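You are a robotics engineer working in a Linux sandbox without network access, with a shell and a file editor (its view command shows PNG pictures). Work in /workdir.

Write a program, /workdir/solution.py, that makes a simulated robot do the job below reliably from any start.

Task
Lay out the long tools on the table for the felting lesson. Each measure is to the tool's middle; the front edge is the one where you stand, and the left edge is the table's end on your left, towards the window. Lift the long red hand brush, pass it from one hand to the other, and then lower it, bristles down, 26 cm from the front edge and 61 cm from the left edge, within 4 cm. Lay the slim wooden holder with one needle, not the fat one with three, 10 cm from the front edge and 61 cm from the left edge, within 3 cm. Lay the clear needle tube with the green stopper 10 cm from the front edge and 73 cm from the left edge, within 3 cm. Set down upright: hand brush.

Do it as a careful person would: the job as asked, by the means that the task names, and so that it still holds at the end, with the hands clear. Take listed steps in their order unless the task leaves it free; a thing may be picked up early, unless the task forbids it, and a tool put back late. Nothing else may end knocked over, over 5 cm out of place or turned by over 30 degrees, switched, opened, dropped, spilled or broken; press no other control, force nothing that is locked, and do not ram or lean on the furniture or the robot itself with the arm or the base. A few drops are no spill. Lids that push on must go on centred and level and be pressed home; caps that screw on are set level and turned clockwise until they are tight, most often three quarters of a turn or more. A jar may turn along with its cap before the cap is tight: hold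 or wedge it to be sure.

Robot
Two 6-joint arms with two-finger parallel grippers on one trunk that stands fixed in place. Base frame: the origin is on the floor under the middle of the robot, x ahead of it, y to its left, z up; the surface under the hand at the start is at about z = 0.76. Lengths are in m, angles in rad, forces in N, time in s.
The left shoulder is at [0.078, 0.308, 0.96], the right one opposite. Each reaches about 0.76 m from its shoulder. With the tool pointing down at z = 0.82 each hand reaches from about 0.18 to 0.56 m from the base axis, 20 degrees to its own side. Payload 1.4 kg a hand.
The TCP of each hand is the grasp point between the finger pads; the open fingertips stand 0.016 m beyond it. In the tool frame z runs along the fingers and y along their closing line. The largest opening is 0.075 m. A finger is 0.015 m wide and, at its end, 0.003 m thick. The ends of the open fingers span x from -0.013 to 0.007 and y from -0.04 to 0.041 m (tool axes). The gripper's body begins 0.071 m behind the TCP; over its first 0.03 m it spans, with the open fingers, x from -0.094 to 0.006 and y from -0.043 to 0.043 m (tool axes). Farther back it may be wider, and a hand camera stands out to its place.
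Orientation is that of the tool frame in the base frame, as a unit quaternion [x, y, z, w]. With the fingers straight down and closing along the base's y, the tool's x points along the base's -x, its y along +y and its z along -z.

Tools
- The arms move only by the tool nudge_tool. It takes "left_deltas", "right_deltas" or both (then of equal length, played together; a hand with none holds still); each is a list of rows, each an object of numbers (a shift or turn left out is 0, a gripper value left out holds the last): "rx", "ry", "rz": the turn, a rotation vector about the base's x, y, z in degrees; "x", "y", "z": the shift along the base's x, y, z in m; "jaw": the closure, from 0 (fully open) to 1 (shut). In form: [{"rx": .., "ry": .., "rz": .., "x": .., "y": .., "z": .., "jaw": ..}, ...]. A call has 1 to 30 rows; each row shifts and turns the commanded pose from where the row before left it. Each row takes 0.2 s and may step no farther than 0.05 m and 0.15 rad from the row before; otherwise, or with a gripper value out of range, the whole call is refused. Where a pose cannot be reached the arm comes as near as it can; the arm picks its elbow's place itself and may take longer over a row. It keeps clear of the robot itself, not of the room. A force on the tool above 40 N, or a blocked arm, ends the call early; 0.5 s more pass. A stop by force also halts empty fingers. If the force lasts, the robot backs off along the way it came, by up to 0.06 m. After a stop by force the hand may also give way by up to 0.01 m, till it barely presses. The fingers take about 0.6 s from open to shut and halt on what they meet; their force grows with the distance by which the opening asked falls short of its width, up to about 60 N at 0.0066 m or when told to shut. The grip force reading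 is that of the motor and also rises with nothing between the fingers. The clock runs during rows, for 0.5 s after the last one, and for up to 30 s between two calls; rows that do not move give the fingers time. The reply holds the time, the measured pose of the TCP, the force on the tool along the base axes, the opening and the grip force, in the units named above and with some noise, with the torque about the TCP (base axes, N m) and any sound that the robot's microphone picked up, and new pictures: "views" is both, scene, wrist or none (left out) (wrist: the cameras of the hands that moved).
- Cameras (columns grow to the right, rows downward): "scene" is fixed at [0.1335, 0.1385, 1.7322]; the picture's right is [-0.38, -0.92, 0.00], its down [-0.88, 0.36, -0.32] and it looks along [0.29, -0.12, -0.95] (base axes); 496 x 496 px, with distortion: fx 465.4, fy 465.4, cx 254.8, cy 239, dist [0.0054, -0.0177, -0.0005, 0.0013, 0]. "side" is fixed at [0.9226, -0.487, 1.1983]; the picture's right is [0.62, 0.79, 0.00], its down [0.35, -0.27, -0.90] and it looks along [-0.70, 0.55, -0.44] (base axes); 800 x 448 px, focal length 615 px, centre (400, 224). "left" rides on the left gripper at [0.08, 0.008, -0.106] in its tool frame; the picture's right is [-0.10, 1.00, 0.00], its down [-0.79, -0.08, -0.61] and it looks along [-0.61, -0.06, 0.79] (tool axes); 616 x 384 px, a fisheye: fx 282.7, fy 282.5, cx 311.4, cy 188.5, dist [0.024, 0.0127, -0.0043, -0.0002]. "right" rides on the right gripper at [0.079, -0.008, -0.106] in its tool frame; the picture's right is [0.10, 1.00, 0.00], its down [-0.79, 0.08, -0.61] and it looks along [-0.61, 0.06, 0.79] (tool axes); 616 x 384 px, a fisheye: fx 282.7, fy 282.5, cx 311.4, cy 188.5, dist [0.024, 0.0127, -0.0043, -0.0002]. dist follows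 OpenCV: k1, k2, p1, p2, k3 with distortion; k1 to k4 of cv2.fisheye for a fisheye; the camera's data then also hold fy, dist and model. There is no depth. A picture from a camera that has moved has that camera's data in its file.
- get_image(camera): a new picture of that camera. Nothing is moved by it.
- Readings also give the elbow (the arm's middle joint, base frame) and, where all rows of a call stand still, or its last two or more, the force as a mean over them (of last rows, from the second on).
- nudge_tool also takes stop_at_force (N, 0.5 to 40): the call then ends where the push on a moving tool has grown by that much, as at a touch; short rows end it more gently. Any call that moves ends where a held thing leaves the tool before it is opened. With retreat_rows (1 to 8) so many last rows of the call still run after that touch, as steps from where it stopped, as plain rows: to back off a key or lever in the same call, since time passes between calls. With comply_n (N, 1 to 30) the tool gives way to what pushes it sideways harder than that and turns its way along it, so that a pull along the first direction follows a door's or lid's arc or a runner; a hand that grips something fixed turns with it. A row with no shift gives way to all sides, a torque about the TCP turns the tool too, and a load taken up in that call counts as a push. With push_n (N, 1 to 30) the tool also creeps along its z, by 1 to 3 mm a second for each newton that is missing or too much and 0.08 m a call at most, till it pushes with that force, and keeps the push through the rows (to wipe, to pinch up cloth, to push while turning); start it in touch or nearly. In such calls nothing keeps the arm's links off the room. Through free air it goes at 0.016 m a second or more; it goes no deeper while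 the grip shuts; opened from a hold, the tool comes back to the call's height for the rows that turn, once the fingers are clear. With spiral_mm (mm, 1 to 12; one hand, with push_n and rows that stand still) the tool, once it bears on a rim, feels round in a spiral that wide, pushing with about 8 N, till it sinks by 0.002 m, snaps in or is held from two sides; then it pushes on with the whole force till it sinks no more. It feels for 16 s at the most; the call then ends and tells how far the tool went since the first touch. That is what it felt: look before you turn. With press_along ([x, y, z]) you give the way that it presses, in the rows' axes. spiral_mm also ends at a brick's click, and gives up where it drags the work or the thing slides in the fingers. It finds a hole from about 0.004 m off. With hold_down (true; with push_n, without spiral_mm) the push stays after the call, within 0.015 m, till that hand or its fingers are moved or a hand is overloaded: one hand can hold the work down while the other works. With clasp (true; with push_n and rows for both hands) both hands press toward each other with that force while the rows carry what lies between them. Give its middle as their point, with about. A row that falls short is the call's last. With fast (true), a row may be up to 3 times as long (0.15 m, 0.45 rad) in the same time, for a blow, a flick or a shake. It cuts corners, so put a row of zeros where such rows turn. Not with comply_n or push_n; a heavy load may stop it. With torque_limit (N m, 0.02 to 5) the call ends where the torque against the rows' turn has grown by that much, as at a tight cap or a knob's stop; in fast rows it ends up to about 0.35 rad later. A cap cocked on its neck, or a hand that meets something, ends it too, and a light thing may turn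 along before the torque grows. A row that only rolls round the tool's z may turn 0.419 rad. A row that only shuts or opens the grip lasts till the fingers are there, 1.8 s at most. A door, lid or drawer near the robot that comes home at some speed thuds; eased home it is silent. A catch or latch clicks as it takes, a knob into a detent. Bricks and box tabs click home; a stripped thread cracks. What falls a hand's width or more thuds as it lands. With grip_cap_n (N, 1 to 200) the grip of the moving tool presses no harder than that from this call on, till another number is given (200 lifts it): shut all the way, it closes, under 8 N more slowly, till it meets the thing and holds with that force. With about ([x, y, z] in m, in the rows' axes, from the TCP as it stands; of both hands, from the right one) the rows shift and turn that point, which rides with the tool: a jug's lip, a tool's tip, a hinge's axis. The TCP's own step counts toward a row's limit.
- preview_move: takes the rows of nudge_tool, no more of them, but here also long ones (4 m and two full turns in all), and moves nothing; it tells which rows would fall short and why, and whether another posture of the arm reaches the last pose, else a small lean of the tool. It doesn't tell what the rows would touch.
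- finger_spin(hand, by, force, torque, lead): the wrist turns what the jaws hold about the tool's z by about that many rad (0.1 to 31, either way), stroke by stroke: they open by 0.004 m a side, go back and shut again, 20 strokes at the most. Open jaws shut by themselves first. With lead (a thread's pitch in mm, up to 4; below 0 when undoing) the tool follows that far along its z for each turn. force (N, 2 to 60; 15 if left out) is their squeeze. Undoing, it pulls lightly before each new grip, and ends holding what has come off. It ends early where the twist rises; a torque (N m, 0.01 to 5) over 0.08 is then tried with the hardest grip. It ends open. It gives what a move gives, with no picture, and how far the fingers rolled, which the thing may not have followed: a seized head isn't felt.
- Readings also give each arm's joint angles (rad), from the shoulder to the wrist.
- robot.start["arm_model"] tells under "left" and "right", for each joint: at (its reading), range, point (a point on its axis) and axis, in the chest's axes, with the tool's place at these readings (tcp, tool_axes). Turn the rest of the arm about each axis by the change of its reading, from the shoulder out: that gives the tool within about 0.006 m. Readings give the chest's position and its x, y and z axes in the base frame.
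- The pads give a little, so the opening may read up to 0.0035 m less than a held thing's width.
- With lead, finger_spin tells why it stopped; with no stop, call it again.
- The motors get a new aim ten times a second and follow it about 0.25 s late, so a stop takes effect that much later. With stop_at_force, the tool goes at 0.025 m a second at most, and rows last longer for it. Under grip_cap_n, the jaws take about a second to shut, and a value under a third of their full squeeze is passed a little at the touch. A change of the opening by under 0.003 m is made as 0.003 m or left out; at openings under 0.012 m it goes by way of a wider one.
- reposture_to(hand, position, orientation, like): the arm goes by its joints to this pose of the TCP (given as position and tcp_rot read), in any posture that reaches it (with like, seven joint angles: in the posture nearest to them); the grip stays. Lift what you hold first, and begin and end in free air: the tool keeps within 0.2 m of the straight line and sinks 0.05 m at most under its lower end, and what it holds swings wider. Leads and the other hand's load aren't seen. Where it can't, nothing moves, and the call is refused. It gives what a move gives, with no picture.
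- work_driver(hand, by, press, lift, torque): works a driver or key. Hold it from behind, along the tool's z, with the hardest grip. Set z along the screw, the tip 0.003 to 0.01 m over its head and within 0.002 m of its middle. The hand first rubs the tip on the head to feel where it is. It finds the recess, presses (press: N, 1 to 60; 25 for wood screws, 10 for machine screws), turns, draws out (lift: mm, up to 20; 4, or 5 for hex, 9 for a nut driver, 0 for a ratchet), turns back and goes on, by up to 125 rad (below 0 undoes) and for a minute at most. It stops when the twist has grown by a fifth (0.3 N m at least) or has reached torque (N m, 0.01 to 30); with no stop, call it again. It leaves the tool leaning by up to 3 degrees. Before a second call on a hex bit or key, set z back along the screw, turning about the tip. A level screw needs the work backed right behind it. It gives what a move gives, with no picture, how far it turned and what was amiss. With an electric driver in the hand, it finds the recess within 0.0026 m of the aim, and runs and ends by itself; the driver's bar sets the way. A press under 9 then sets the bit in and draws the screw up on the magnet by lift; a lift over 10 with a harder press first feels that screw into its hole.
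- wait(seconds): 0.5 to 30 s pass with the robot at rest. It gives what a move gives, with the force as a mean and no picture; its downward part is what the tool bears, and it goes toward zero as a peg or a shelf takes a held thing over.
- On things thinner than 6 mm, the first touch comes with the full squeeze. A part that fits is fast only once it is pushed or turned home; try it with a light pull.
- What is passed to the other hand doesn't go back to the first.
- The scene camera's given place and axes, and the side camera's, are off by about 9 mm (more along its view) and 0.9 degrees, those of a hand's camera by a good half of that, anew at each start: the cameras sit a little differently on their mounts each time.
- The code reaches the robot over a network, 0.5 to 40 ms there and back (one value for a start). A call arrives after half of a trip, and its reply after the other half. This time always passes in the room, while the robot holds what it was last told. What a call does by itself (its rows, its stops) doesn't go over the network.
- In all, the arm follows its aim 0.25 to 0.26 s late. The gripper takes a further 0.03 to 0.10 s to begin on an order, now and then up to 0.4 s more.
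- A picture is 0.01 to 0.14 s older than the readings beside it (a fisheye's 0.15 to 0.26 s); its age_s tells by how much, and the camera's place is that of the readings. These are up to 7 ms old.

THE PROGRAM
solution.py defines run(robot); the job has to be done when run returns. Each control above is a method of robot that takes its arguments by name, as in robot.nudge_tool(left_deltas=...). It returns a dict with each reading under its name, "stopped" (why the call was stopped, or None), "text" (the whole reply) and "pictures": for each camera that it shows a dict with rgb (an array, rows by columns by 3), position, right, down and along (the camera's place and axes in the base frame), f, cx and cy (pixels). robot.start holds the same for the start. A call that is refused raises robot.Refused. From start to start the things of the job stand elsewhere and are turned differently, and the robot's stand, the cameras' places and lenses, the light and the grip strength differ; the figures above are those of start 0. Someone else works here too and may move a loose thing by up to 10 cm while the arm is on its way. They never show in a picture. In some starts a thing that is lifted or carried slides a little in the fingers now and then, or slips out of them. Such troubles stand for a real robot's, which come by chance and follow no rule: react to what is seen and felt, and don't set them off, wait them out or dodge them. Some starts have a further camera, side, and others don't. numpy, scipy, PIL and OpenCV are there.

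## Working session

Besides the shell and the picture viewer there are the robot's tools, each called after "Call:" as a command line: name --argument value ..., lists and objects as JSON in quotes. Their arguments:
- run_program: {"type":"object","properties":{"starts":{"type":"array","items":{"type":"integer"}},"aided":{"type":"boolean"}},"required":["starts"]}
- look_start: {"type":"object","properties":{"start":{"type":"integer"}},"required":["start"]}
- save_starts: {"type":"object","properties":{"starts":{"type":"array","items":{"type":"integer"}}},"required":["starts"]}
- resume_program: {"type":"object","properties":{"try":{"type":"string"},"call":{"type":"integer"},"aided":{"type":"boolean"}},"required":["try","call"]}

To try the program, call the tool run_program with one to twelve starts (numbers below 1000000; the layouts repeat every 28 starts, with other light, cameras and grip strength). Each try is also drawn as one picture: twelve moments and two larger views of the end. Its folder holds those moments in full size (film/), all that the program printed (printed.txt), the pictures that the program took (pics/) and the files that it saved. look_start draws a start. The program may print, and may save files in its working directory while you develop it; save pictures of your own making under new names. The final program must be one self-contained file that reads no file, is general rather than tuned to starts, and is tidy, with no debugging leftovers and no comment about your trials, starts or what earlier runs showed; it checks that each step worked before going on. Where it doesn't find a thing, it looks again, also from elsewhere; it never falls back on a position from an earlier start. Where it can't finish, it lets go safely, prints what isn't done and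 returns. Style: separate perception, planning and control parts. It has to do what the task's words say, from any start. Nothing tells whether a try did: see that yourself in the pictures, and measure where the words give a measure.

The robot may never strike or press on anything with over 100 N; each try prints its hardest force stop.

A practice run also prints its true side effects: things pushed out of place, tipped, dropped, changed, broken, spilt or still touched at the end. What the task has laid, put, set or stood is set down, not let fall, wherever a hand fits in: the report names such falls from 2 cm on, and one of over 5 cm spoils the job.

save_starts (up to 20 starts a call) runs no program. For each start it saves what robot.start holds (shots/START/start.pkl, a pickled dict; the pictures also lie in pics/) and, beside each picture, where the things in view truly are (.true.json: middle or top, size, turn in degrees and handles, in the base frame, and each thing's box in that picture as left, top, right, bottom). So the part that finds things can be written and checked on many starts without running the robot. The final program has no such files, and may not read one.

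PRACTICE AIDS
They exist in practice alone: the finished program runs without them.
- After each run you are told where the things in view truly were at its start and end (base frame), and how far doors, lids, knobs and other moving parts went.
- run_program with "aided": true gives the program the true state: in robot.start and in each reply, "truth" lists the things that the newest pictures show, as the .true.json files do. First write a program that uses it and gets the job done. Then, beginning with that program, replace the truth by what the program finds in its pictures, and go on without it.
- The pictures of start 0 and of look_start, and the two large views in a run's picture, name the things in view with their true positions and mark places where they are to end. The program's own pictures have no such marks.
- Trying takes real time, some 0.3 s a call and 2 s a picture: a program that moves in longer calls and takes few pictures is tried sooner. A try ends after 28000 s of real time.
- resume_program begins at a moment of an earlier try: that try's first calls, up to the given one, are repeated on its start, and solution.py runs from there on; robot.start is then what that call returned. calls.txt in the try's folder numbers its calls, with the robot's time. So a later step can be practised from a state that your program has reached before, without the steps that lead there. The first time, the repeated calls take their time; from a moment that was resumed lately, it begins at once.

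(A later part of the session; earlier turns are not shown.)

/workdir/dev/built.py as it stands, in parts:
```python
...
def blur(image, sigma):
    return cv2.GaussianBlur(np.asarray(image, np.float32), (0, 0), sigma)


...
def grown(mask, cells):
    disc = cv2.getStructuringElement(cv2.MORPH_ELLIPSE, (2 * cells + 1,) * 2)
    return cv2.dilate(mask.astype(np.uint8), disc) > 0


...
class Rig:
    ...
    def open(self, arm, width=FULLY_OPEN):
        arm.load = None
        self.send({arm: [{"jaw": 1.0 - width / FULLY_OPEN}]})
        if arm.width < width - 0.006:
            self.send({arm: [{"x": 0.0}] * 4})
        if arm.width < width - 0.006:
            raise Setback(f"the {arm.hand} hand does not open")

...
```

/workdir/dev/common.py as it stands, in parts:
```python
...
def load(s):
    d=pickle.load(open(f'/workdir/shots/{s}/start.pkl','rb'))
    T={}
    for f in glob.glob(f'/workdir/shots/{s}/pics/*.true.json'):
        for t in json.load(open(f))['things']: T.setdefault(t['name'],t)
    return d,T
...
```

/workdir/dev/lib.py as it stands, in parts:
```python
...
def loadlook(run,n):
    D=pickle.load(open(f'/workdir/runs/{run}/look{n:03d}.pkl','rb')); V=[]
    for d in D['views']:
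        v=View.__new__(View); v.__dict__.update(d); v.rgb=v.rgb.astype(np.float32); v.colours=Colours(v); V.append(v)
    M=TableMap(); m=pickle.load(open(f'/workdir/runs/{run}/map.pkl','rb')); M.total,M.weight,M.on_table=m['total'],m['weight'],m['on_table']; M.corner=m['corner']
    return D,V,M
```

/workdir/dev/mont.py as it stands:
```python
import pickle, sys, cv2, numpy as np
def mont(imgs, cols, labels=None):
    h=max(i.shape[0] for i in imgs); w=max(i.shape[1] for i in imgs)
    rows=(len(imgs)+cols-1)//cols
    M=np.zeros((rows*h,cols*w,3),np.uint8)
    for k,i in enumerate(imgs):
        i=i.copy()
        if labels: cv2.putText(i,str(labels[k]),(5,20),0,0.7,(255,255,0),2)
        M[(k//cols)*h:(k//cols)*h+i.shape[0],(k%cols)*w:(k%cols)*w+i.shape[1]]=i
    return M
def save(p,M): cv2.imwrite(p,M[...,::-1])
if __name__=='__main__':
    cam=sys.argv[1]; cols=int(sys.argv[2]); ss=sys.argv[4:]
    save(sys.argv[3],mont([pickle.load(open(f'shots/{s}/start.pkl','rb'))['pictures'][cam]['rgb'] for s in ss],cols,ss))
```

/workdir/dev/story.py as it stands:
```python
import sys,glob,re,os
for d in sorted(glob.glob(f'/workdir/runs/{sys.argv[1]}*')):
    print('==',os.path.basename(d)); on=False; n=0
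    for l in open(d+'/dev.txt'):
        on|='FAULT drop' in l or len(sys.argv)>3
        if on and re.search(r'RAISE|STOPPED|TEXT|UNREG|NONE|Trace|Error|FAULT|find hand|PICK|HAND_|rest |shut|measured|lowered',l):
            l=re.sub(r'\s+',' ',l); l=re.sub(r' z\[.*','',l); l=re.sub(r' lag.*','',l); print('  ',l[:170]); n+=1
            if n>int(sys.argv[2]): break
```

```bash
cd /workdir/dev; python story.py 017 45 | cut -c1-160
```

```text
== 017_start0
   [ 29 60.0] FAULT drop giver row 17 
   [ 30 64.3] FAULT at [0.4675, 0.1184, 0.9217] 
   [ 33 67.3] RAISE Setback the hand brush is not in the left hand 
   [ 40 77.7] find hand brush [0.417 0.147 0.777] y-81.9 p0.3 r-90.4 TRUE(40) [0.455 0.149 0.778] y-82.0 t90
   [ 40 77.7] PICK_UP left hand brush 
   [ 42 88.4] find hand brush [0.415 0.153 0.778] y-82.5 p0.1 r-89.2 TRUE(42) [0.455 0.149 0.778] y-82.0 t90
   [ 44 91.5] find hand brush [0.415 0.151 0.778] y-82.5 p0.5 r-89.7 TRUE(44) [0.455 0.149 0.778] y-82.0 t90
   [ 50 98.0] lowered left [0.47 0.198 0.782] h-82 l21 b0 [ 1.9 -1. -0.5] [-0. -0.1 0.1]
   [ 51 99.3] shut left 0.0216 60.2 [-0.039 -0.003 0.061] h158 l-180 b90 
   [ 51 99.3] rest [0.422 0.039 0.763] y-60.0 p0.0 r-8.0 hand [0.408 0.076 0.823] h-60 l22 b82 
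   [ 52 102.1] STOPPED stopped in row 9 (left hand): the held thing left the tool; the commanded pose is now the measured one 
   [ 52 102.1] TEXT ['stopped in row 9 (left hand): the held thing left the tool; the commanded pose is now the measured one'] 
   [ 52 102.1] RAISE Setback the hand brush is not in the left hand 
   [ 59 112.3] find hand brush [0.434 0.164 0.777] y-79.2 p0.1 r-90.0 TRUE(59) [0.473 0.161 0.778] y-79.0 t90
   [ 59 112.3] PICK_UP left hand brush 
   [ 61 123.8] find hand brush [0.475 0.221 0.76 ] y98.3 p-0.0 r0.0 TRUE(61) [0.473 0.161 0.778] y-79.0 t90
   [ 61 123.8] RAISE Setback the hand brush has moved 
   [ 68 134.4] find hand brush [0.434 0.164 0.777] y-79.2 p0.1 r-90.0 TRUE(68) [0.473 0.161 0.778] y-79.0 t90
   [ 68 134.4] PICK_UP left hand brush 
   [ 70 145.8] find hand brush [0.474 0.228 0.76 ] y98.3 p-0.0 r0.0 TRUE(70) [0.473 0.161 0.778] y-79.0 t90
   [ 70 145.8] RAISE Setback the hand brush has moved 
   [ 77 156.5] find hand brush [0.434 0.162 0.777] y-79.1 p0.2 r-90.1 TRUE(77) [0.473 0.161 0.778] y-79.0 t90
   [ 77 156.5] PICK_UP left hand brush 
   [ 79 167.9] find hand brush [0.477 0.203 0.76 ] y98.2 p-0.0 r0.0 TRUE(79) [0.473 0.161 0.778] y-79.0 t90
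   [ 79 167.9] RAISE Setback the hand brush has moved 
   [ 86 178.5] find hand brush [0.434 0.162 0.778] y-79.1 p0.3 r-90.1 TRUE(86) [0.473 0.161 0.778] y-79.0 t90
   [ 86 178.5] PICK_UP left hand brush 
   [ 88 189.1] find hand brush [0.474 0.227 0.76 ] y98.3 p-0.0 r0.0 TRUE(88) [0.473 0.161 0.778] y-79.0 t90
   [ 88 189.1] RAISE Setback the hand brush has moved 
   [ 95 199.8] find hand brush [0.434 0.16 0.777] y-78.9 p0.5 r-90.3 TRUE(95) [0.473 0.161 0.778] y-79.0 t90
   [ 95 199.8] PICK_UP left hand brush 
   [ 97 211.4] find hand brush [0.474 0.224 0.76 ] y98.3 p-0.0 r0.0 TRUE(97) [0.473 0.161 0.778] y-79.0 t90
   [ 97 211.4] RAISE Setback the hand brush has moved 
   [104 222.2] find hand brush [0.435 0.157 0.777] y-78.8 p0.4 r-90.1 TRUE(104) [0.473 0.161 0.778] y-79.0 t90
   [104 222.2] PICK_UP left hand brush 
   [106 233.9] find hand brush [0.477 0.204 0.76 ] y98.3 p-0.0 r0.0 TRUE(106) [0.473 0.161 0.778] y-79.0 t90
   [106 233.9] RAISE Setback the hand brush has moved 
   [113 244.6] find hand brush [0.434 0.163 0.777] y-79.0 p0.4 r-89.9 TRUE(113) [0.473 0.161 0.778] y-79.0 t90
   [113 244.6] PICK_UP left hand brush 
   [115 256.0] find hand brush [0.474 0.227 0.76 ] y98.3 p-0.0 r0.0 TRUE(115) [0.473 0.161 0.778] y-79.0 t90
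   [115 256.0] RAISE Setback the hand brush has moved 
   [120 265.8] RAISE Failure the hand brush could not be laid 
== 017_start1
   [ 37 86.8] FAULT drop taker row 5 
   [ 38 89.0] TEXT ['heard: thud'] 
   [ 38 89.0] FAULT at [0.5203, -0.0535, 0.9271] 
   [ 41 92.0] RAISE Setback the hand brush is not in the right hand 
   [ 48 103.3] find hand brush [ 0.52 -0.086 0.777] y81.5 p-0.1 r-89.0 TRUE(48) [ 0.48 -0.082 0.778] y82.0 t90
   [ 48 103.3] PICK_UP right hand brush 
   [ 50 114.6] find hand brush [ 0.519 -0.089 0.779] y81.5 p0.5 r-90.3 TRUE(50) [ 0.48 -0.082 0.778] y82.0 t90
   [ 52 117.8] find hand brush [ 0.519 -0.095 0.779] y81.1 p0.4 r-90.1 TRUE(52) [ 0.48 -0.082 0.778] y82.0 t90
   [ 59 125.0] lowered right [ 0.452 -0.125 0.782] h81 l22 b-0 [ 0.5 -0.1 -0.6] [ 0. 0.1 -0.2]
   [ 60 126.4] shut right 0.0216 54.1 [-0.04 -0.002 0.061] h158 l-180 b90 
   [ 60 126.4] rest [ 0.48 -0.06 0.763] y-0.0 p0.0 r-8.0 hand [ 0.44 -0.054 0.823] h-0 l22 b82 
   [ 65 141.5] measured [ 0.479 -0.06 0.801] y-0.0 p2.2 r-9.1 grip [-0.047 -0.002 0.059] h-110 l-88 b87 mid [ 0.48 -0.054 0.839] TRUE(65) [ 0.48 -0.054 0.84 ] y
   [ 72 150.3] lowered right [ 0.432 -0.054 0.819] h-24 l-2 b82 [0.7 0.1 0.5] [ 0.6 0.6 -0.1]
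   [ 78 155.8] find hand brush [ 0.48 -0.057 0.76 ] y0.5 p0.2 r0.3 TRUE(78) [ 0.48 -0.059 0.799] y0.0 t0
   [ 78 155.8] PICK_UP right hand brush 
   [ 81 168.3] find hand brush [ 0.48 -0.058 0.76 ] y-1.2 p0.0 r-0.0 TRUE(81) [ 0.48 -0.059 0.799] y-1.0 t0
   [ 83 171.3] find hand brush [ 0.48 -0.058 0.76 ] y-1.2 p0.1 r-0.0 TRUE(83) [ 0.48 -0.059 0.799] y-1.0 t0
   [ 90 178.4] lowered right [ 0.426 -0.057 0.824] h-1 l28 b-0 [ 0.3 0.4 -0.6] [0. 0.1 0.1]
   [ 91 179.9] shut right 0.0216 54.2 [-0.055 0. 0.063] h-0 l28 b0 
   [ 91 179.9] rest [ 0.55 -0.002 0.76 ] y80.0 p0.0 r0.0 hand [ 0.54 -0.056 0.823] h80 l28 b-0 
   [ 95 190.6] measured [ 0.541 -0.013 0.806] y79.1 p3.3 r1.8 grip [-0.053 -0. 0.062] h0 l29 b-0 mid [ 0.543 -0.011 0.845] TRUE(95) [ 0.542 -0.011 0.845] y79.0 
   [110 206.2] lowered right [ 0.54 -0.055 0.819] h80 l29 b-0 [ 1. -0.1 3.2] [-0.1 0.2 -0.3]
   [116 212.5] find hand brush [ 0.551 -0.003 0.76 ] y79.9 p0.3 r0.0 TRUE(116) [ 0.552 -0.003 0.799] y80.0 t0
== 017_start2
   [ 22 53.6] FAULT drop giver row 23 
   [ 23 59.1] FAULT at [0.4813, -0.0232, 0.8983] 
   [ 26 62.1] RAISE Setback the hand brush is not in the right hand 
   [ 33 73.7] find hand brush [ 0.485 -0.039 0.779] y-155.9 p-0.0 r91.6 TRUE(33) [ 0.467 -0.005 0.778] y-156.0 t90
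   [ 33 73.7] PICK_UP right hand brush 
   [ 36 86.4] find hand brush [ 0.481 -0.041 0.778] y-155.8 p0.5 r89.8 TRUE(36) [ 0.467 -0.005 0.778] y-156.0 t90
   [ 38 90.0] find hand brush [ 0.478 -0.043 0.778] y-155.9 p0.2 r89.8 TRUE(38) [ 0.467 -0.005 0.778] y-156.0 t90
   [ 44 97.0] lowered right [0.49 0.029 0.782] h24 l22 b0 [ 0.9 -0. 0.7] [-0. 0.1 0.1]
   [ 45 98.3] shut right 0.0218 56.5 [-0.041 0.004 0.061] h-22 l-180 b90 
   [ 45 98.3] rest [ 0.47 -0. 0.763] y90.2 p0.0 r8.0 hand [ 0.475 -0.041 0.823] h-90 l22 b82 
   [ 50 113.8] measured [ 0.458 -0.018 0.816] y91.4 p-0.6 r13.4 grip [-0.031 -0.001 0.06 ] h-71 l131 b85 mid [ 0.467 -0.018 0.854] TRUE(50) [ 0.465 -0.017 0.855
   [ 58 124.0] lowered right [ 0.479 -0.031 0.818] h-50 l62 b82 [1.6 0.5 0.4] [-0.3 0.5 -0.6]
   [ 64 129.5] find hand brush [0.471 0.003 0.759] y90.2 p-0.2 r0.1 TRUE(64) [0.468 0.002 0.799] y90.0 t0
   [ 64 129.5] PICK_UP right hand brush 
   [ 67 145.9] find hand brush [0.475 0.02 0.778] y-62.4 p0.3 r90.6 TRUE(67) [ 0.449 -0.01 0.778] y122.0 t90
   [ 67 145.9] RAISE Setback the hand brush has moved 
   [ 74 157.2] find hand brush [0.484 0.011 0.779] y122.6 p-0.1 r-90.9 TRUE(74) [ 0.449 -0.01 0.778] y122.0 t90
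   [ 74 157.2] PICK_UP right hand brush 
   [ 77 171.0] find hand brush [0.482 0.014 0.779] y122.5 p0.2 r-90.5 TRUE(77) [ 0.449 -0.01 0.778] y122.0 t90
   [ 79 174.3] find hand brush [0.481 0.016 0.779] y122.5 p0.4 r-90.3 TRUE(79) [ 0.449 -0.01 0.778] y122.0 t90
   [ 84 180.2] lowered right [ 0.451 -0.05 0.782] h123 l22 b-0 [-1.6 0.8 0.1] [-0. 0.5 -0.1]
   [ 85 181.6] shut right 0.0237 56.8 [-0.038 -0.003 0.061] h158 l-180 b90 
   [ 85 181.6] rest [ 0.481 -0.006 0.763] y30.2 p0.0 r-8.0 hand [ 0.445 -0.021 0.823] h30 l22 b82 
   [ 90 196.6] measured [ 0.475 -0.017 0.824] y30.2 p0.4 r-11.8 grip [-0.031 -0.002 0.058] h-104 l-83 b87 mid [ 0.471 -0.01 0.862] TRUE(90) [ 0.47 -0.01 0.862] 
   [104 210.9] lowered right [ 0.452 -0.017 0.817] h7 l-1 b82 [0.2 0.1 0.8] [-0. 0.1 -0.7]
   [110 217.6] find hand brush [0.43 0.086 0.827] y25.6 p3.1 r179.3 TRUE(110) [0.427 0.085 0.79 ] y25.0 t177
   [110 217.6] PICK_UP right hand brush 
   [113 231.4] find hand brush [0.422 0.108 0.822] y15.7 p2.3 r150.1 TRUE(113) [0.427 0.085 0.79 ] y25.0 t177
   [113 231.4] RAISE Setback the hand brush has moved 
   [120 244.1] find hand brush [0.431 0.087 0.827] y26.1 p3.7 r-180.0 TRUE(120) [0.427 0.085 0.79 ] y25.0 t177
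   [120 244.1] PICK_UP right hand brush 
   [123 256.9] find hand brush [0.432 0.086 0.827] y25.8 p3.3 r-180.0 TRUE(123) [0.427 0.085 0.79 ] y25.0 t177
   [125 260.6] find hand brush [0.431 0.086 0.827] y25.9 p3.2 r180.0 TRUE(125) [0.427 0.085 0.79 ] y25.0 t177
   [141 275.7] lowered right [0.471 0.105 0.805] h26 l31 b-0 [ 0.5 0.9 -0.1] [ 0.1 -0.2 0. ]
   [142 277.3] shut right 0.0214 57.3 [0.046 0. 0.02 ] h180 l-146 b0 
   [142 277.3] rest [ 0.5 -0.039 0.805] y30.2 p0.0 r-120.0 hand [ 0.531 -0.001 0.795] h30 l34 b60 
   [146 286.4] measured [ 0.502 -0.048 0.871] y29.0 p1.6 r-125.2 grip [0.046 0.002 0.025] h180 l-146 b-3 mid [ 0.486 -0.021 0.848] TRUE(146) [ 0.486 -0.021 0.84
   [156 297.3] lowered right [0.529 0.002 0.788] h30 l34 b63 [1.6 0.6 2.8] [ 0.7 0.1 -0.1]
   [162 304.2] find hand brush [ 0.509 -0.053 0.778] y29.8 p0.1 r-91.3 TRUE(162) [ 0.489 -0.02 0.778] y30.0 t90
   [162 304.2] PICK_UP right hand brush 
   [164 315.5] find hand brush [ 0.504 -0.055 0.778] y29.7 p0.1 r-89.9 TRUE(164) [ 0.489 -0.02 0.778] y30.0 t90
   [166 318.6] find hand brush [ 0.51 -0.052 0.778] y29.9 p0.3 r-90.2 TRUE(166) [ 0.489 -0.02 0.778] y30.0 t90
   [174 326.8] lowered right [ 0.445 -0.019 0.781] h30 l34 b-0 [ 0.3 1.2 -1.5] [ 0. -0.2 0.1]
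   [175 328.1] shut right 0.0218 56.4 [-0.039 -0.002 0.061] h146 l-180 b90 
   [175 328.1] rest [ 0.481 -0.006 0.763] y30.2 p0.0 r-8.0 hand [ 0.444 -0.02 0.823] h30 l34 b82 
   [179 340.5] measured [ 0.478 -0.017 0.82 ] y29.1 p1.3 r-9.1 grip [-0.039 -0.001 0.06 ] h-85 l-51 b87 mid [ 0.476 -0.011 0.858] TRUE(179) [ 0.475 -0.011 0.859
== 017_start3
   [ 36 81.1] FAULT drop taker row 5 
   [ 37 83.3] TEXT ['heard: thud'] 
   [ 37 83.3] FAULT at [0.4731, 0.1583, 0.9154] 
   [ 40 86.2] RAISE Setback the hand brush is not in the left hand 
   [ 47 97.2] find hand brush [0.435 0.061 0.76 ] y89.8 p0.1 r0.1 TRUE(47) [0.435 0.061 0.799] y90.0 t0
   [ 47 97.2] PICK_UP left hand brush 
   [ 49 106.9] find hand brush [0.435 0.061 0.759] y89.5 p-0.3 r-0.0 TRUE(49) [0.435 0.061 0.799] y90.0 t0
   [ 51 109.9] find hand brush [0.435 0.061 0.759] y89.5 p-0.1 r-0.0 TRUE(51) [0.435 0.061 0.799] y90.0 t0
   [ 59 117.7] lowered left [0.436 0.136 0.812] h-90 l20 b0 [ 0.1 0.2 -1.1] [ 0.1 -0.2 0.2]
   [ 60 119.0] shut left 0.0358 50.7 [ 0.075 -0. 0.052] h180 l20 b0 
   [ 60 119.0] rest [0.5 0.098 0.76 ] y89.8 p0.0 r0.0 hand [0.501 0.173 0.812] h-90 l20 b0 
   [ 63 124.3] measured [0.498 0.097 0.809] y89.8 p-1.1 r0.9 grip [ 0.076 -0. 0.051] h180 l20 b-0 mid [0.498 0.097 0.848] TRUE(63) [0.498 0.098 0.848] y90.0 t2
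   [ 77 137.4] lowered left [0.501 0.173 0.808] h-90 l20 b-0 [ 2.6 -0.8 2.2] [0.1 0.2 0.1]
   [ 83 142.8] find hand brush [0.502 0.098 0.759] y89.7 p0.2 r0.0 TRUE(83) [0.502 0.099 0.799] y90.0 t0
== 017_start4
   [ 40 86.9] FAULT drop taker row 7 
   [ 41 89.5] TEXT ['heard: thud'] 
   [ 41 89.5] FAULT at [0.5459, 0.1051, 0.9147] 
   [ 44 92.5] RAISE Setback the hand brush is not in the left hand 
   [ 51 103.6] find hand brush [0.528 0.026 0.76 ] y100.1 p0.1 r0.0 TRUE(51) [0.526 0.029 0.799] y100.0 t0
   [ 51 103.6] PICK_UP left hand brush 
   [ 53 113.3] find hand brush [0.528 0.027 0.759] y100.1 p-0.3 r-0.0 TRUE(53) [0.526 0.029 0.799] y100.0 t0
   [ 55 116.4] find hand brush [0.528 0.027 0.759] y100.0 p-0.4 r-0.0 TRUE(55) [0.526 0.029 0.799] y100.0 t0
   [ 63 124.3] lowered left [0.515 0.101 0.813] h-80 l28 b0 [ 0.4 -0.5 -0.7] [-0. 0.1 -0. ]
   [ 64 125.8] shut left 0.0357 59.5 [0.074 0. 0.052] h-180 l28 b0 
   [ 64 125.8] rest [0.598 0.053 0.76 ] y110.0 p0.0 r0.0 hand [0.572 0.123 0.812] h-70 l28 b0 
   [ 67 131.0] measured [0.594 0.052 0.807] y110.2 p-1.5 r0.4 grip [0.074 0. 0.05 ] h180 l28 b-1 mid [0.594 0.051 0.846] TRUE(67) [0.59 0.054 0.845] y110.0 t2
   [ 79 144.0] lowered left [0.572 0.122 0.807] h-70 l28 b-1 [ 1. -0.3 3.3] [0.2 0.8 0.1]
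   [ 85 149.7] find hand brush [0.598 0.053 0.76 ] y110.3 p0.1 r-0.1 TRUE(85) [0.594 0.056 0.799] y111.0 t0
== 017_start5
   [ 38 86.7] FAULT drop taker row 1 
   [ 39 88.0] FAULT at [0.4624, 0.0219, 0.9165] 
   [ 42 90.9] RAISE Setback the hand brush is not in the left hand 
   [ 49 101.6] find hand brush [ 0.481 -0.09 0.779] y89.9 p-0.3 r-90.5 TRUE(49) [ 0.443 -0.092 0.778] y90.0 t90
   [ 49 101.6] PICK_UP left hand brush 
   [ 52 115.7] find hand brush [ 0.482 -0.085 0.778] y89.6 p0.4 r-89.8 TRUE(52) [ 0.443 -0.092 0.778] y90.0 t90
   [ 54 119.1] find hand brush [ 0.482 -0.086 0.778] y89.6 p0.4 r-89.8 TRUE(54) [ 0.443 -0.092 0.778] y90.0 t90
   [ 59 125.3] lowered left [ 0.421 -0.125 0.782] h-90 l22 b-0 [-1.1 0.4 -0.9] [ 0.4 0.4 -0. ]
   [ 60 126.7] shut left 0.0218 60.0 [-0.04 -0.002 0.061] h22 l-180 b-90 
   [ 60 126.7] rest [0.428 0.158 0.763] y180.0 p0.0 r-8.0 hand [0.468 0.151 0.823] h-0 l22 b-82 
   [ 65 142.9] look left [0.469 0.15 0.875] h-0 l23 b-81 err [-1.3 5.5 -5.8] [ 3.5 -0.1 -0.4] None UNREGISTERED 
   [ 65 142.9] measured [0.439 0.153 0.82 ] y-178.8 p-4.7 r-12.5 grip [-0.025 -0.009 0.057] h53 l149 b-84 mid [0.443 0.145 0.858] TRUE(65) [0.443 0.139 0.86 ] y
   [ 70 148.9] RAISE Setback the left hand does not get where it should 
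   [ 71 149.6] rest [0.473 0.177 0.778] y120.0 p0.0 r-90.0 hand [0.436 0.126 0.787] h-65 l22 b-4 
   [ 75 163.4] measured [0.472 0.18 0.841] y120.2 p0.8 r-85.9 grip [-0.031 0. 0.058] h87 l115 b-85 mid [0.438 0.161 0.844] TRUE(75) [0.438 0.163 0.844] y120.0 t
   [ 82 171.4] lowered left [0.438 0.12 0.775] h-65 l22 b-0 [-0.8 0.8 2.5] [0.2 0.2 0.2]
   [ 92 184.4] find hand brush [0.472 0.181 0.778] y120.1 p-0.4 r-90.0 TRUE(92) [0.438 0.161 0.778] y120.0 t90
   [ 92 184.4] PICK_UP left hand brush 
   [ 94 195.2] find hand brush [0.47 0.186 0.778] y119.8 p0.5 r-89.8 TRUE(94) [0.438 0.161 0.778] y120.0 t90
   [ 96 198.3] find hand brush [0.47 0.186 0.778] y119.8 p0.3 r-89.8 TRUE(96) [0.438 0.161 0.778] y120.0 t90
   [104 206.1] lowered left [0.436 0.121 0.782] h-60 l22 b-0 [-0.9 0.4 -0.1] [0.2 0.1 0.2]
   [105 207.4] shut left 0.0218 59.7 [-0.039 -0.003 0.061] h22 l-180 b-90 
   [105 207.4] rest [0.428 0.158 0.763] y180.0 p0.0 r-8.0 hand [0.467 0.152 0.823] h-0 l22 b-82 
   [109 221.6] look left [0.467 0.152 0.875] h0 l22 b-81 err [ 0.1 3.7 -1.6] [ 2.9 -0.3 -0.4] None UNREGISTERED 
   [109 221.6] measured [0.436 0.152 0.816] y-178.8 p-5.0 r-11.3 grip [-0.025 -0.012 0.061] h65 l137 b-84 mid [0.44 0.145 0.854] TRUE(109) [0.44 0.139 0.856] y-
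   [117 230.3] lowered left [0.453 0.161 0.821] h-43 l65 b-82 [-0.6 0.7 -2.7] [ 0.1 2.8 -0. ]
   [120 235.8] STOPPED stopped in row 14 (left hand): the arm was blocked (hand on something outside); the commanded pose is now the measured one 
   [120 235.8] TEXT ['the left forearm leant on something, up to 22 N', 'stops so far: 1', 'stopped in row 14 (left hand): the arm was blocked (hand on somethin
   [120 235.8] RAISE Setback a move was cut short: stopped in row 14 (left hand): the arm was blocked (hand on something outside); the commanded pose is now the
   [121 236.7] TEXT ['the left forearm leant on something, up to 6 N', 'stops so far: 1'] 
   [122 237.4] TEXT ['left hand out of reach, approached as far as the arm can: row 1 (row 1: joint 5 at its end (1 is at the shoulder); short by 0.012 m and 0.
   [122 237.4] RAISE Setback a move was cut short: out of reach 
   [123 238.3] TEXT ['stops so far: 1'] 
   [124 239.1] TEXT ['left hand out of reach, approached as far as the arm can: row 1 (row 1: joint 5 at its end (1 is at the shoulder); short by 0.011 m and 0.
   [124 239.1] RAISE Setback a move was cut short: out of reach 
   [125 240.5] TEXT ['stops so far: 1'] 
   [125 240.5] RAISE Setback a move was refused: row 1 steps farther than a row can; nothing moved 
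   [126 241.3] TEXT ['stops so far: 1'] 
   [127 242.0] TEXT ['left hand out of reach, approached as far as the arm can: row 1 (row 1: joint 5 at its end (1 is at the shoulder); short by 0.024 m and 0.
   [127 242.0] RAISE Setback a move was cut short: out of reach 
   [128 242.7] TEXT ['stops so far: 1'] 
   [130 243.6] find hand brush [0.423 0.152 0.76 ] y-178.6 p-0.1 r-0.2 TRUE(130) [0.421 0.154 0.799] y-179.0 t0
   [130 243.6] PICK_UP left hand brush 
   [131 247.3] TEXT ['left hand out of reach, approached as far as the arm can: row 1 (row 1: joint 5 at its end (1 is at the shoulder); short by 0.004 m and 0.
   [131 247.3] RAISE Setback a move was cut short: out of reach 
   [132 248.1] TEXT ['stops so far: 1'] 
== 017_start6
   [ 23 52.9] FAULT drop giver row 18 
   [ 24 57.5] FAULT at [0.4477, -0.0255, 0.9286] 
   [ 27 60.2] RAISE Setback the hand brush is not in the right hand 
   [ 34 70.5] find hand brush [0.365 0.045 0.829] y70.0 p3.3 r-179.9 TRUE(34) [0.364 0.045 0.79 ] y70.0 t177
   [ 34 70.5] PICK_UP right hand brush 
   [ 36 82.4] find hand brush [0.365 0.046 0.827] y69.1 p3.6 r180.0 TRUE(36) [0.364 0.045 0.79 ] y70.0 t177
   [ 38 86.0] find hand brush [ 0.346 -0.009 0.76 ] y-117.8 p0.0 r0.0 TRUE(38) [0.364 0.045 0.79 ] y70.0 t177
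   [ 38 86.0] RAISE Setback the hand brush has moved 
   [ 45 98.3] find hand brush [0.365 0.046 0.829] y69.9 p3.4 r-179.8 TRUE(45) [0.364 0.045 0.79 ] y70.0 t177
   [ 45 98.3] PICK_UP right hand brush 
   [ 47 110.2] find hand brush [0.419 0.016 0.779] y69.0 p-0.0 r-90.4 TRUE(47) [0.364 0.045 0.79 ] y70.0 t177
   [ 47 110.2] RAISE Setback the hand brush has moved 
   [ 54 122.1] find hand brush [0.366 0.046 0.828] y69.9 p3.4 r-179.8 TRUE(54) [0.364 0.045 0.79 ] y70.0 t177
   [ 54 122.1] PICK_UP right hand brush 
   [ 56 134.3] find hand brush [0.365 0.046 0.827] y68.6 p3.3 r180.0 TRUE(56) [0.364 0.045 0.79 ] y70.0 t177
   [ 58 137.8] find hand brush [0.418 0.017 0.778] y67.6 p-0.0 r-89.7 TRUE(58) [0.364 0.045 0.79 ] y70.0 t177
   [ 58 137.8] RAISE Setback the hand brush has moved 
   [ 65 150.1] find hand brush [0.365 0.045 0.828] y69.9 p3.3 r-179.8 TRUE(65) [0.364 0.045 0.79 ] y70.0 t177
   [ 65 150.1] PICK_UP right hand brush 
   [ 67 161.9] find hand brush [0.418 0.014 0.778] y69.1 p-0.1 r-90.2 TRUE(67) [0.364 0.045 0.79 ] y70.0 t177
   [ 67 161.9] RAISE Setback the hand brush has moved 
   [ 74 173.7] find hand brush [0.365 0.046 0.829] y70.0 p3.4 r-179.8 TRUE(74) [0.364 0.045 0.79 ] y70.0 t177
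   [ 74 173.7] PICK_UP right hand brush 
   [ 76 185.8] find hand brush [0.422 0.023 0.779] y69.3 p0.0 r-90.4 TRUE(76) [0.364 0.045 0.79 ] y70.0 t177
   [ 76 185.8] RAISE Setback the hand brush has moved 
   [ 83 197.8] find hand brush [0.366 0.046 0.829] y70.0 p3.5 r-179.8 TRUE(83) [0.364 0.045 0.79 ] y70.0 t177
   [ 83 197.8] PICK_UP right hand brush 
   [ 85 210.1] find hand brush [0.365 0.046 0.827] y71.1 p3.2 r-179.9 TRUE(85) [0.364 0.045 0.79 ] y70.0 t177
   [ 87 213.8] find hand brush [0.417 0.013 0.778] y68.8 p-0.0 r-89.7 TRUE(87) [0.364 0.045 0.79 ] y70.0 t177
   [ 87 213.8] RAISE Setback the hand brush has moved 
   [ 94 226.2] find hand brush [0.365 0.046 0.829] y69.9 p3.4 r-179.7 TRUE(94) [0.364 0.045 0.79 ] y70.0 t177
   [ 94 226.2] PICK_UP right hand brush 
   [ 96 238.5] find hand brush [0.365 0.046 0.827] y69.1 p3.4 r180.0 TRUE(96) [0.364 0.045 0.79 ] y70.0 t177
   [ 98 242.1] find hand brush [ 0.339 -0.035 0.76 ] y-111.2 p-0.0 r-0.0 TRUE(98) [0.364 0.045 0.79 ] y70.0 t177
   [ 98 242.1] RAISE Setback the hand brush has moved 
   [105 254.2] find hand brush [0.365 0.045 0.828] y69.9 p3.4 r-179.8 TRUE(105) [0.364 0.045 0.79 ] y70.0 t177
   [105 254.2] PICK_UP right hand brush 
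   [107 266.0] find hand brush [0.364 0.046 0.827] y71.1 p3.3 r-179.9 TRUE(107) [0.364 0.045 0.79 ] y70.0 t177
   [109 269.6] find hand brush [0.419 0.019 0.778] y68.7 p0.0 r-89.8 TRUE(109) [0.364 0.045 0.79 ] y70.0 t177
   [109 269.6] RAISE Setback the hand brush has moved 
   [114 280.7] RAISE Failure the hand brush could not be laid 
== 017_start7
   [ 20 54.0] FAULT drop giver row 6 
   [ 21 56.1] FAULT at [0.3579, 0.3078, 0.9157] 
   [ 24 58.9] RAISE Setback the hand brush is not in the left hand 
   [ 31 67.8] find hand brush [0.39 0.24 0.777] y-34.5 p-0.1 r-88.5 TRUE(31) [0.412 0.271 0.778] y-35.0 t90
   [ 31 67.8] PICK_UP left hand brush 
   [ 33 79.0] find hand brush [0.388 0.241 0.778] y-34.5 p0.3 r-89.6 TRUE(33) [0.412 0.271 0.778] y-35.0 t90
   [ 35 82.0] find hand brush [0.385 0.243 0.779] y-34.8 p0.3 r-90.1 TRUE(35) [0.412 0.271 0.778] y-35.0 t90
   [ 42 89.2] lowered left [0.387 0.316 0.782] h-35 l22 b-0 [ 1. -0. 0.] [-0.1 -0.3 0.2]
   [ 43 90.5] shut left 0.0217 50.0 [-0.039 -0.003 0.061] h158 l-180 b90 
   [ 43 90.5] rest [ 0.425 -0.005 0.763] y-60.0 p0.0 r-8.0 hand [0.41 0.032 0.823] h-60 l22 b82 
   [ 47 104.3] measured [ 0.433 -0.001 0.806] y-57.2 p2.1 r-3.0 grip [-0.043 -0.001 0.061] h-45 l-17 b85 mid [ 0.436 -0.002 0.845] TRUE(47) [ 0.436 -0.003 0.845
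   [ 54 113.3] lowered left [0.41 0.036 0.82 ] h-78 l11 b78 [ 2.5 -1.3 1.3] [ 0.2 -0.3 -0.3]
   [ 57 116.7] TEXT ["left hand out of reach, approached as far as the arm can: row 5 (row 5: the arm would meet the robot's body; short by 0.023 m and 0.0 rad)
   [ 57 116.7] RAISE Setback a move was cut short: out of reach 
   [ 59 118.4] TEXT ["left hand out of reach, approached as far as the arm can: row 1 (row 1: the arm would meet the robot's body; short by 0.011 m and 0.0 rad)
   [ 59 118.4] RAISE Setback a move was cut short: out of reach 
   [ 61 120.1] TEXT ["left hand out of reach, approached as far as the arm can: row 1 (row 1: the arm would meet the robot's body; short by 0.011 m and 0.0 rad)
   [ 61 120.1] RAISE Setback a move was cut short: out of reach 
   [ 63 121.8] TEXT ["left hand out of reach, approached as far as the arm can: row 1 (row 1: the arm would meet the robot's body; short by 0.011 m and 0.0 rad)
   [ 63 121.8] RAISE Setback a move was cut short: out of reach 
   [ 65 123.3] TEXT ["left hand out of reach, approached as far as the arm can: row 1 (row 1: the arm would meet the robot's body; short by 0.012 m and 0.0 rad)
   [ 65 123.3] RAISE Setback a move was cut short: out of reach 
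   [ 68 124.9] find hand brush [0.485 0.022 0.822] y-58.1 p2.1 r-150.1 TRUE(68) [0.508 0.037 0.79 ] y-60.0 t177
   [ 68 124.9] PICK_UP left hand brush 
   [ 70 135.7] find hand brush NONE TRUE(70) [0.508 0.037 0.79 ] y-60.0 t177
   [ 70 135.7] RAISE Setback the hand brush is not where it was seen 
   [ 77 148.5] find hand brush [0.511 0.035 0.829] y-59.7 p3.9 r-179.7 TRUE(77) [0.508 0.037 0.79 ] y-60.0 t177
   [ 77 148.5] PICK_UP left hand brush 
   [ 79 161.5] find hand brush [0.51 0.036 0.827] y-58.8 p3.4 r180.0 TRUE(79) [0.508 0.037 0.79 ] y-60.0 t177
   [ 81 165.0] find hand brush NONE TRUE(81) [0.508 0.037 0.79 ] y-60.0 t177
   [ 81 165.0] RAISE Setback the hand brush is not where it was seen 
   [ 88 177.4] find hand brush [0.511 0.035 0.828] y-59.7 p4.0 r-179.9 TRUE(88) [0.508 0.037 0.79 ] y-60.0 t177
   [ 88 177.4] PICK_UP left hand brush 
   [ 90 190.0] find hand brush [0.51 0.037 0.827] y-57.8 p3.1 r-180.0 TRUE(90) [0.508 0.037 0.79 ] y-60.0 t177
   [ 92 193.6] find hand brush [0.51 0.035 0.827] y-61.1 p3.4 r180.0 TRUE(92) [0.508 0.037 0.79 ] y-60.0 t177
   [108 208.3] lowered left [ 0.531 -0.003 0.804] h-61 l31 b-0 [ 0.5 -0.2 -0.4] [-0.1 -0.3 -0. ]
   [109 209.9] shut left 0.0214 49.9 [0.045 0. 0.02 ] h180 l-146 b0 
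   [109 209.9] rest [0.382 0.244 0.805] y0.0 p0.0 r120.0 hand [0.427 0.226 0.795] h-0 l34 b-60 
   [113 221.1] measured [0.376 0.248 0.865] y1.3 p1.0 r124.4 grip [ 0.047 -0. 0.027] h-180 l-146 b2 mid [0.376 0.216 0.843] TRUE(113) [0.378 0.215 0.843] y1.0 t
   [123 231.9] lowered left [0.429 0.221 0.788] h-0 l34 b-62 [-0.7 -3.5 5.3] [-0.5 -0.1 -0.2]
   [129 237.8] find hand brush [0.382 0.256 0.777] y0.1 p-0.2 r88.9 TRUE(129) [0.382 0.217 0.778] y0.0 t90
   [129 237.8] PICK_UP left hand brush 
   [131 249.6] find hand brush [0.382 0.257 0.779] y0.1 p0.1 r90.1 TRUE(131) [0.382 0.217 0.778] y0.0 t90
   [133 252.6] find hand brush [0.381 0.257 0.779] y0.2 p0.2 r90.0 TRUE(133) [0.382 0.217 0.778] y0.0 t90
   [145 263.5] lowered left [0.341 0.195 0.782] h0 l10 b0 [ 0.6 0. -0.5] [ 0.1 -0. -0.3]
   [146 264.8] shut left 0.0227 50.0 [-0.039 0.003 0.061] h-170 l-180 b-90 
```

```bash
cd /workdir/dev; cat t23.py t20.py t21.py | head -120; cat common.py; ls ../runs/017_start2; python - <<'E'
import pickle
D=pickle.load(open('/workdir/runs/017_start2/'+sorted(__import__('os').listdir('/workdir/runs/017_start2'))[5],'rb')) if 0 else None
E
```

```text
from lib import *
import sys
ims=[]
for spec in sys.argv[1:]:
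    run,n=spec.split(':'); L=loadlook(run,int(n)); views=L[1]
    for v in views:
        c=v.colours
        if c.red.sum()<150: continue
        lab,_=ndimage.label(grown(c.red,12)); big=lab==np.argmax(np.bincount(lab[c.red]))
        ys,xs=np.nonzero(big); y0,y1,x0,x1=max(ys.min()-25,0),ys.max()+25,max(xs.min()-25,0),xs.max()+25
        a=v.rgb.astype(np.uint8)[y0:y1,x0:x1]
        raw=((np.abs(c.redness)<0.14)&(np.abs(c.yellowness)<0.15)&(c.redness+c.yellowness>-0.2)&(c.brightness>-0.95))
        m=np.stack([c.red*255,raw*160,c.dark*255],-1).astype(np.uint8)[y0:y1,x0:x1]
        s=300/max(a.shape[:2]); t=np.zeros((600,300,3),np.uint8)
        for k,i in enumerate((a,m)):
            i=cv2.resize(i,None,fx=s,fy=s,interpolation=cv2.INTER_AREA if s<1 else cv2.INTER_NEAREST)[:300,:300]; t[300*k:300*k+i.shape[0],:i.shape[1]]=i
        ims.append(t)
ims+= [np.zeros_like(ims[0])]*(-len(ims)%5)
cv2.imwrite('m1.png',np.vstack([np.hstack(ims[i:i+5]) for i in range(0,len(ims),5)])[...,::-1])
from lib import *
d,T=load(0); arms=[Arm(d,h) for h in HANDS]
rng=np.random.default_rng(1)
for k in range(30):
    fx=rng.choice([.24,.29,.34]); ly=rng.choice([.66,.66,.61]); C=pose((fx,ly,0.76)); kind=1+k%3
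    B=pose((rng.uniform(fx+.12,fx+0.27),ly-0.61+rng.uniform(-0.06,0.06),0.76),rng.choice([-90,90])+rng.normal()*25)@BRUSH_RESTS[kind]
    P=Planner(C,{BRUSH:B,HOLDER:pose((fx+.09,ly-0.87,.766),-90),TUBE:pose((fx+.186,ly-0.86,.769))}); a=arms[k%2]
    print('--',a.hand,showobj(B))
    for step in range(5):
        t=time.time()
        try:
            _,g=P.plan_move([a],BRUSH,True); a.load,a.grip=BRUSH,g; r=P.plan_rest(a,True)
            print('    ',np.round(g[:3,3],2),show(P.places[BRUSH]@g),'->',show(r@g),showobj(r),round(time.time()-t,1))
            P.places[BRUSH]=at_rest(r)
            if is_upright(r) and P.miss(BRUSH)<.35: break
        except Failure as e: print('    ',e); break
import pickle,glob,sys,numpy as np
for d in sorted(sum([glob.glob(f'/workdir/runs/{p}*') for p in sys.argv[1:]],[])):
    L=pickle.load(open(d+'/log.pkl','rb'))
    last={}; out=[]
    for i,(n,kw,rep) in enumerate(L):
        for t in rep.get('truth') or []:
            if 'centre' not in t or t['name'] in('spare felting needle','needle peg','needle tube stopper','short felting needle','punch needle','holder needle'): continue
            key=t['name']; c=np.array(t['centre'])
            held=[np.linalg.norm(np.array(rep.get(h+'_position',[9,9,9]))-c)<0.16 for h in('left','right')]
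            if key in last:
                dist=min(np.linalg.norm(c-p) for p in last[key])
                if dist>0.004 and key not in('hand brush','slim wooden needle holder','spare needle tube') or (dist>0.004 and i<14): out.append((i+1,key,round(dist,3)))
            last.setdefault(key,[]).append(c)
    print(d.split('/')[-1],out[:8])
import pickle, json, glob, numpy as np, cv2
from mont import mont, save
def load(s):
    d=pickle.load(open(f'/workdir/shots/{s}/start.pkl','rb'))
    T={}
    for f in glob.glob(f'/workdir/shots/{s}/pics/*.true.json'):
        for t in json.load(open(f))['things']: T.setdefault(t['name'],t)
    return d,T
def proj(p,P):
    R=np.array([p['right'],p['down'],p['along']]); q=(np.asarray(P)-p['position'])@R.T
    x,y,z=q[...,0],q[...,1],q[...,2]; d=p.get('dist',[0]*5)
    if p.get('model')=='fisheye':
        r=np.hypot(x,y)+1e-12; t=np.arctan2(r,z); td=t*(1+d[0]*t**2+d[1]*t**4+d[2]*t**6+d[3]*t**8)
        u,v=x/r*td,y/r*td
    else:
        a,b=x/z,y/z; r2=a*a+b*b; k=1+d[0]*r2+d[1]*r2**2+d[4]*r2**3
        u=a*k+2*d[2]*a*b+d[3]*(r2+2*a*a); v=b*k+d[2]*(r2+2*b*b)+2*d[3]*a*b
    return np.stack([p['f']*u+p['cx'],p.get('fy',p['f'])*v+p['cy']],-1)
def ortho(p,x0,x1,y0,y1,res,z=0.76):
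    X,Y=np.meshgrid(np.arange(x1,x0,-res),np.arange(y1,y0,-res),indexing='ij')
    uv=proj(p,np.stack([X,Y,0*X+z],-1)).astype(np.float32)
    return cv2.remap(p['rgb'],uv[...,0],uv[...,1],cv2.INTER_LINEAR)
calls.txt
dev.txt
film
film.png
log.pkl
look009.pkl
look012.pkl
look014.pkl
look033.pkl
look036.pkl
look038.pkl
look050.pkl
look064.pkl
look067.pkl
look074.pkl
look077.pkl
look079.pkl
look090.pkl
look110.pkl
look113.pkl
look120.pkl
look123.pkl
look125.pkl
look146.pkl
look162.pkl
look164.pkl
look166.pkl
look179.pkl
look192.pkl
look195.pkl
look197.pkl
look212.pkl
look228.pkl
look230.pkl
look232.pkl
look247.pkl
map.pkl
pics
printed.txt
solution.py
```

```bash
cd /workdir/dev; python t23.py 017_start0:61 017_start0:42 017_start2:67 017_start2:113 017_start6:38 017_start6:47 017_start6:36 017_start7:70 017_start7:81 017_start7:79
```

```text
(no output)
```

View /workdir/dev/m1.png

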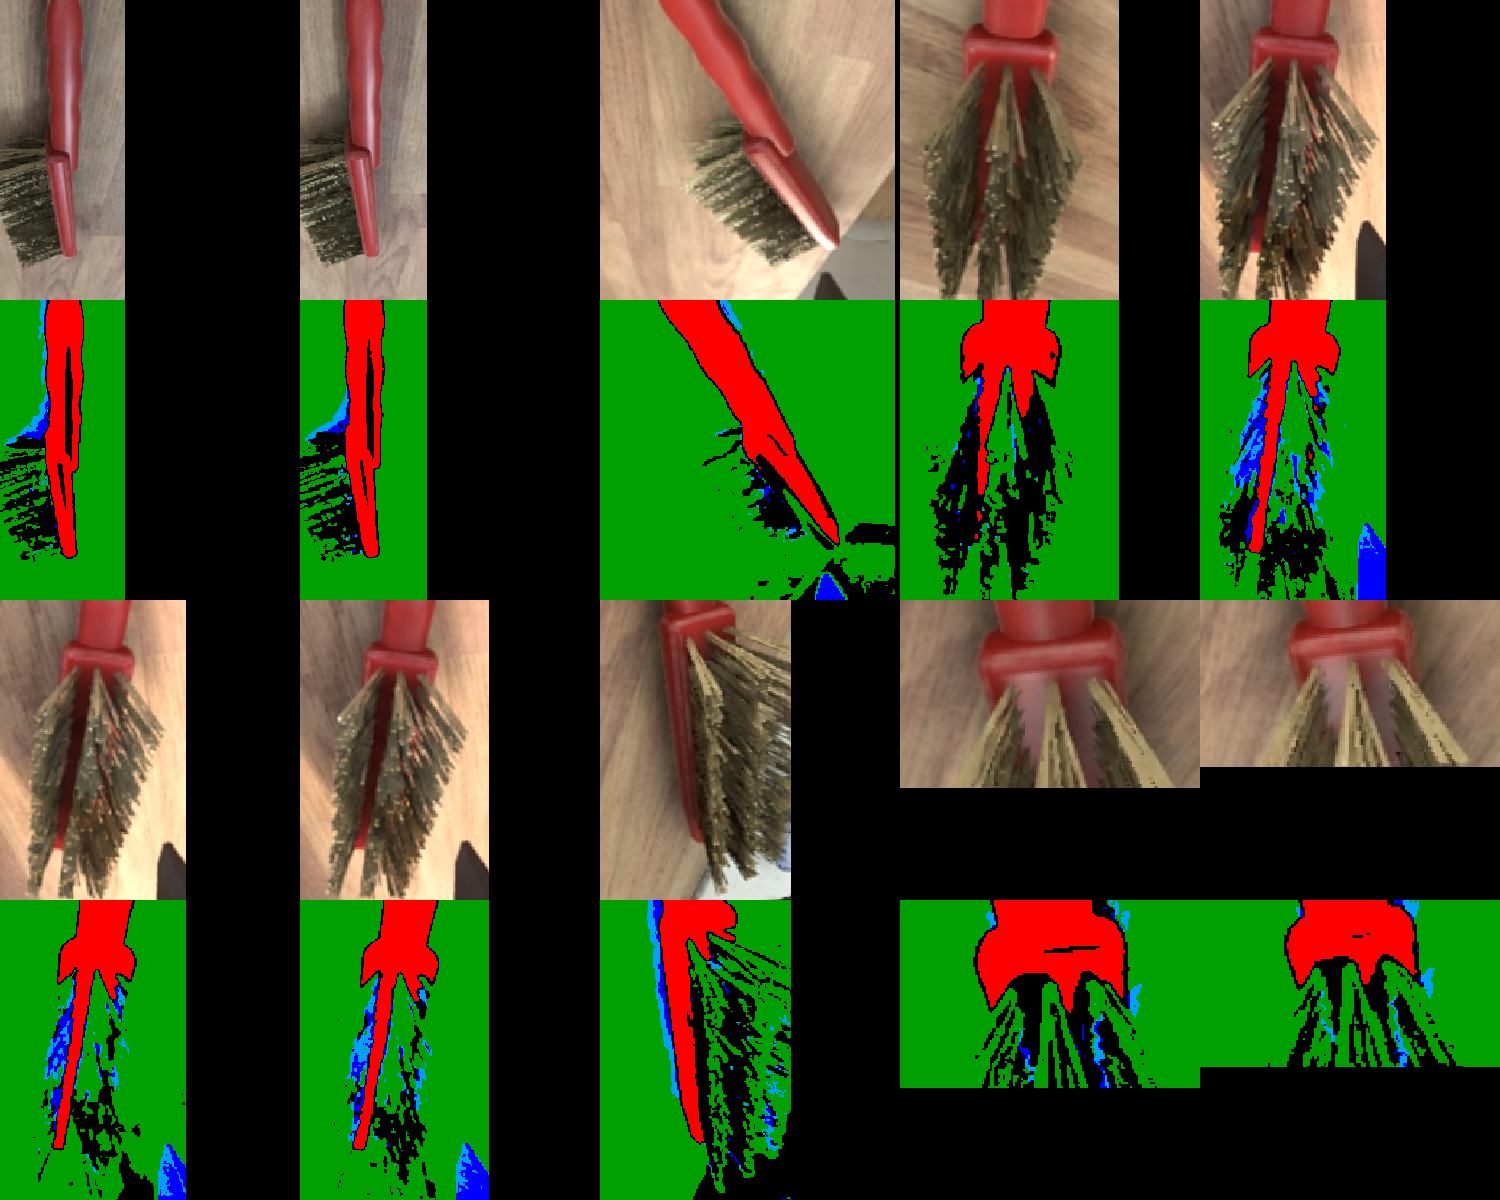

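```bash
cd /workdir/dev; cat > t24.py <<'E'
from lib import *
import sys
ims=[]
for spec in sys.argv[1:]:
    run,n=spec.split(':'); L=loadlook(run,int(n)); views=L[1]
    for v in views:
        c=v.colours
        if c.red.sum()<150: continue
        lab,_=ndimage.label(grown(c.red,12)); big=lab==np.argmax(np.bincount(lab[c.red]))
        ys,xs=np.nonzero(big); y0,y1,x0,x1=max(ys.min()-45,0),ys.max()+45,max(xs.min()-45,0),xs.max()+45
        a=v.rgb.astype(np.uint8)[y0:y1,x0:x1]
        o=blur(c.yellowness-c.redness,1.0)
        m=np.stack([c.red*255,(o>0.07)*120+(o>0.11)*135,c.dark*255],-1).astype(np.uint8)[y0:y1,x0:x1]
        s=220/max(a.shape[:2]); t=np.zeros((440,220,3),np.uint8)
        for k,i in enumerate((a,m)):
            i=cv2.resize(i,None,fx=s,fy=s,interpolation=cv2.INTER_AREA if s<1 else cv2.INTER_NEAREST)[:220,:220]; t[220*k:220*k+i.shape[0],:i.shape[1]]=i
        ims.append(t)
ims+= [np.zeros_like(ims[0])]*(-len(ims)%7)
cv2.imwrite('m1.png',np.vstack([np.hstack(ims[i:i+7]) for i in range(0,len(ims),7)])[...,::-1])
E
python t24.py 017_start0:61 017_start2:67 017_start2:113 017_start6:38 017_start7:70 017_start7:81 017_start6:34 017_start7:68 017_start1:48 017_start5:49 017_start3:47 017_start4:53
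```

```text
(no output)
```

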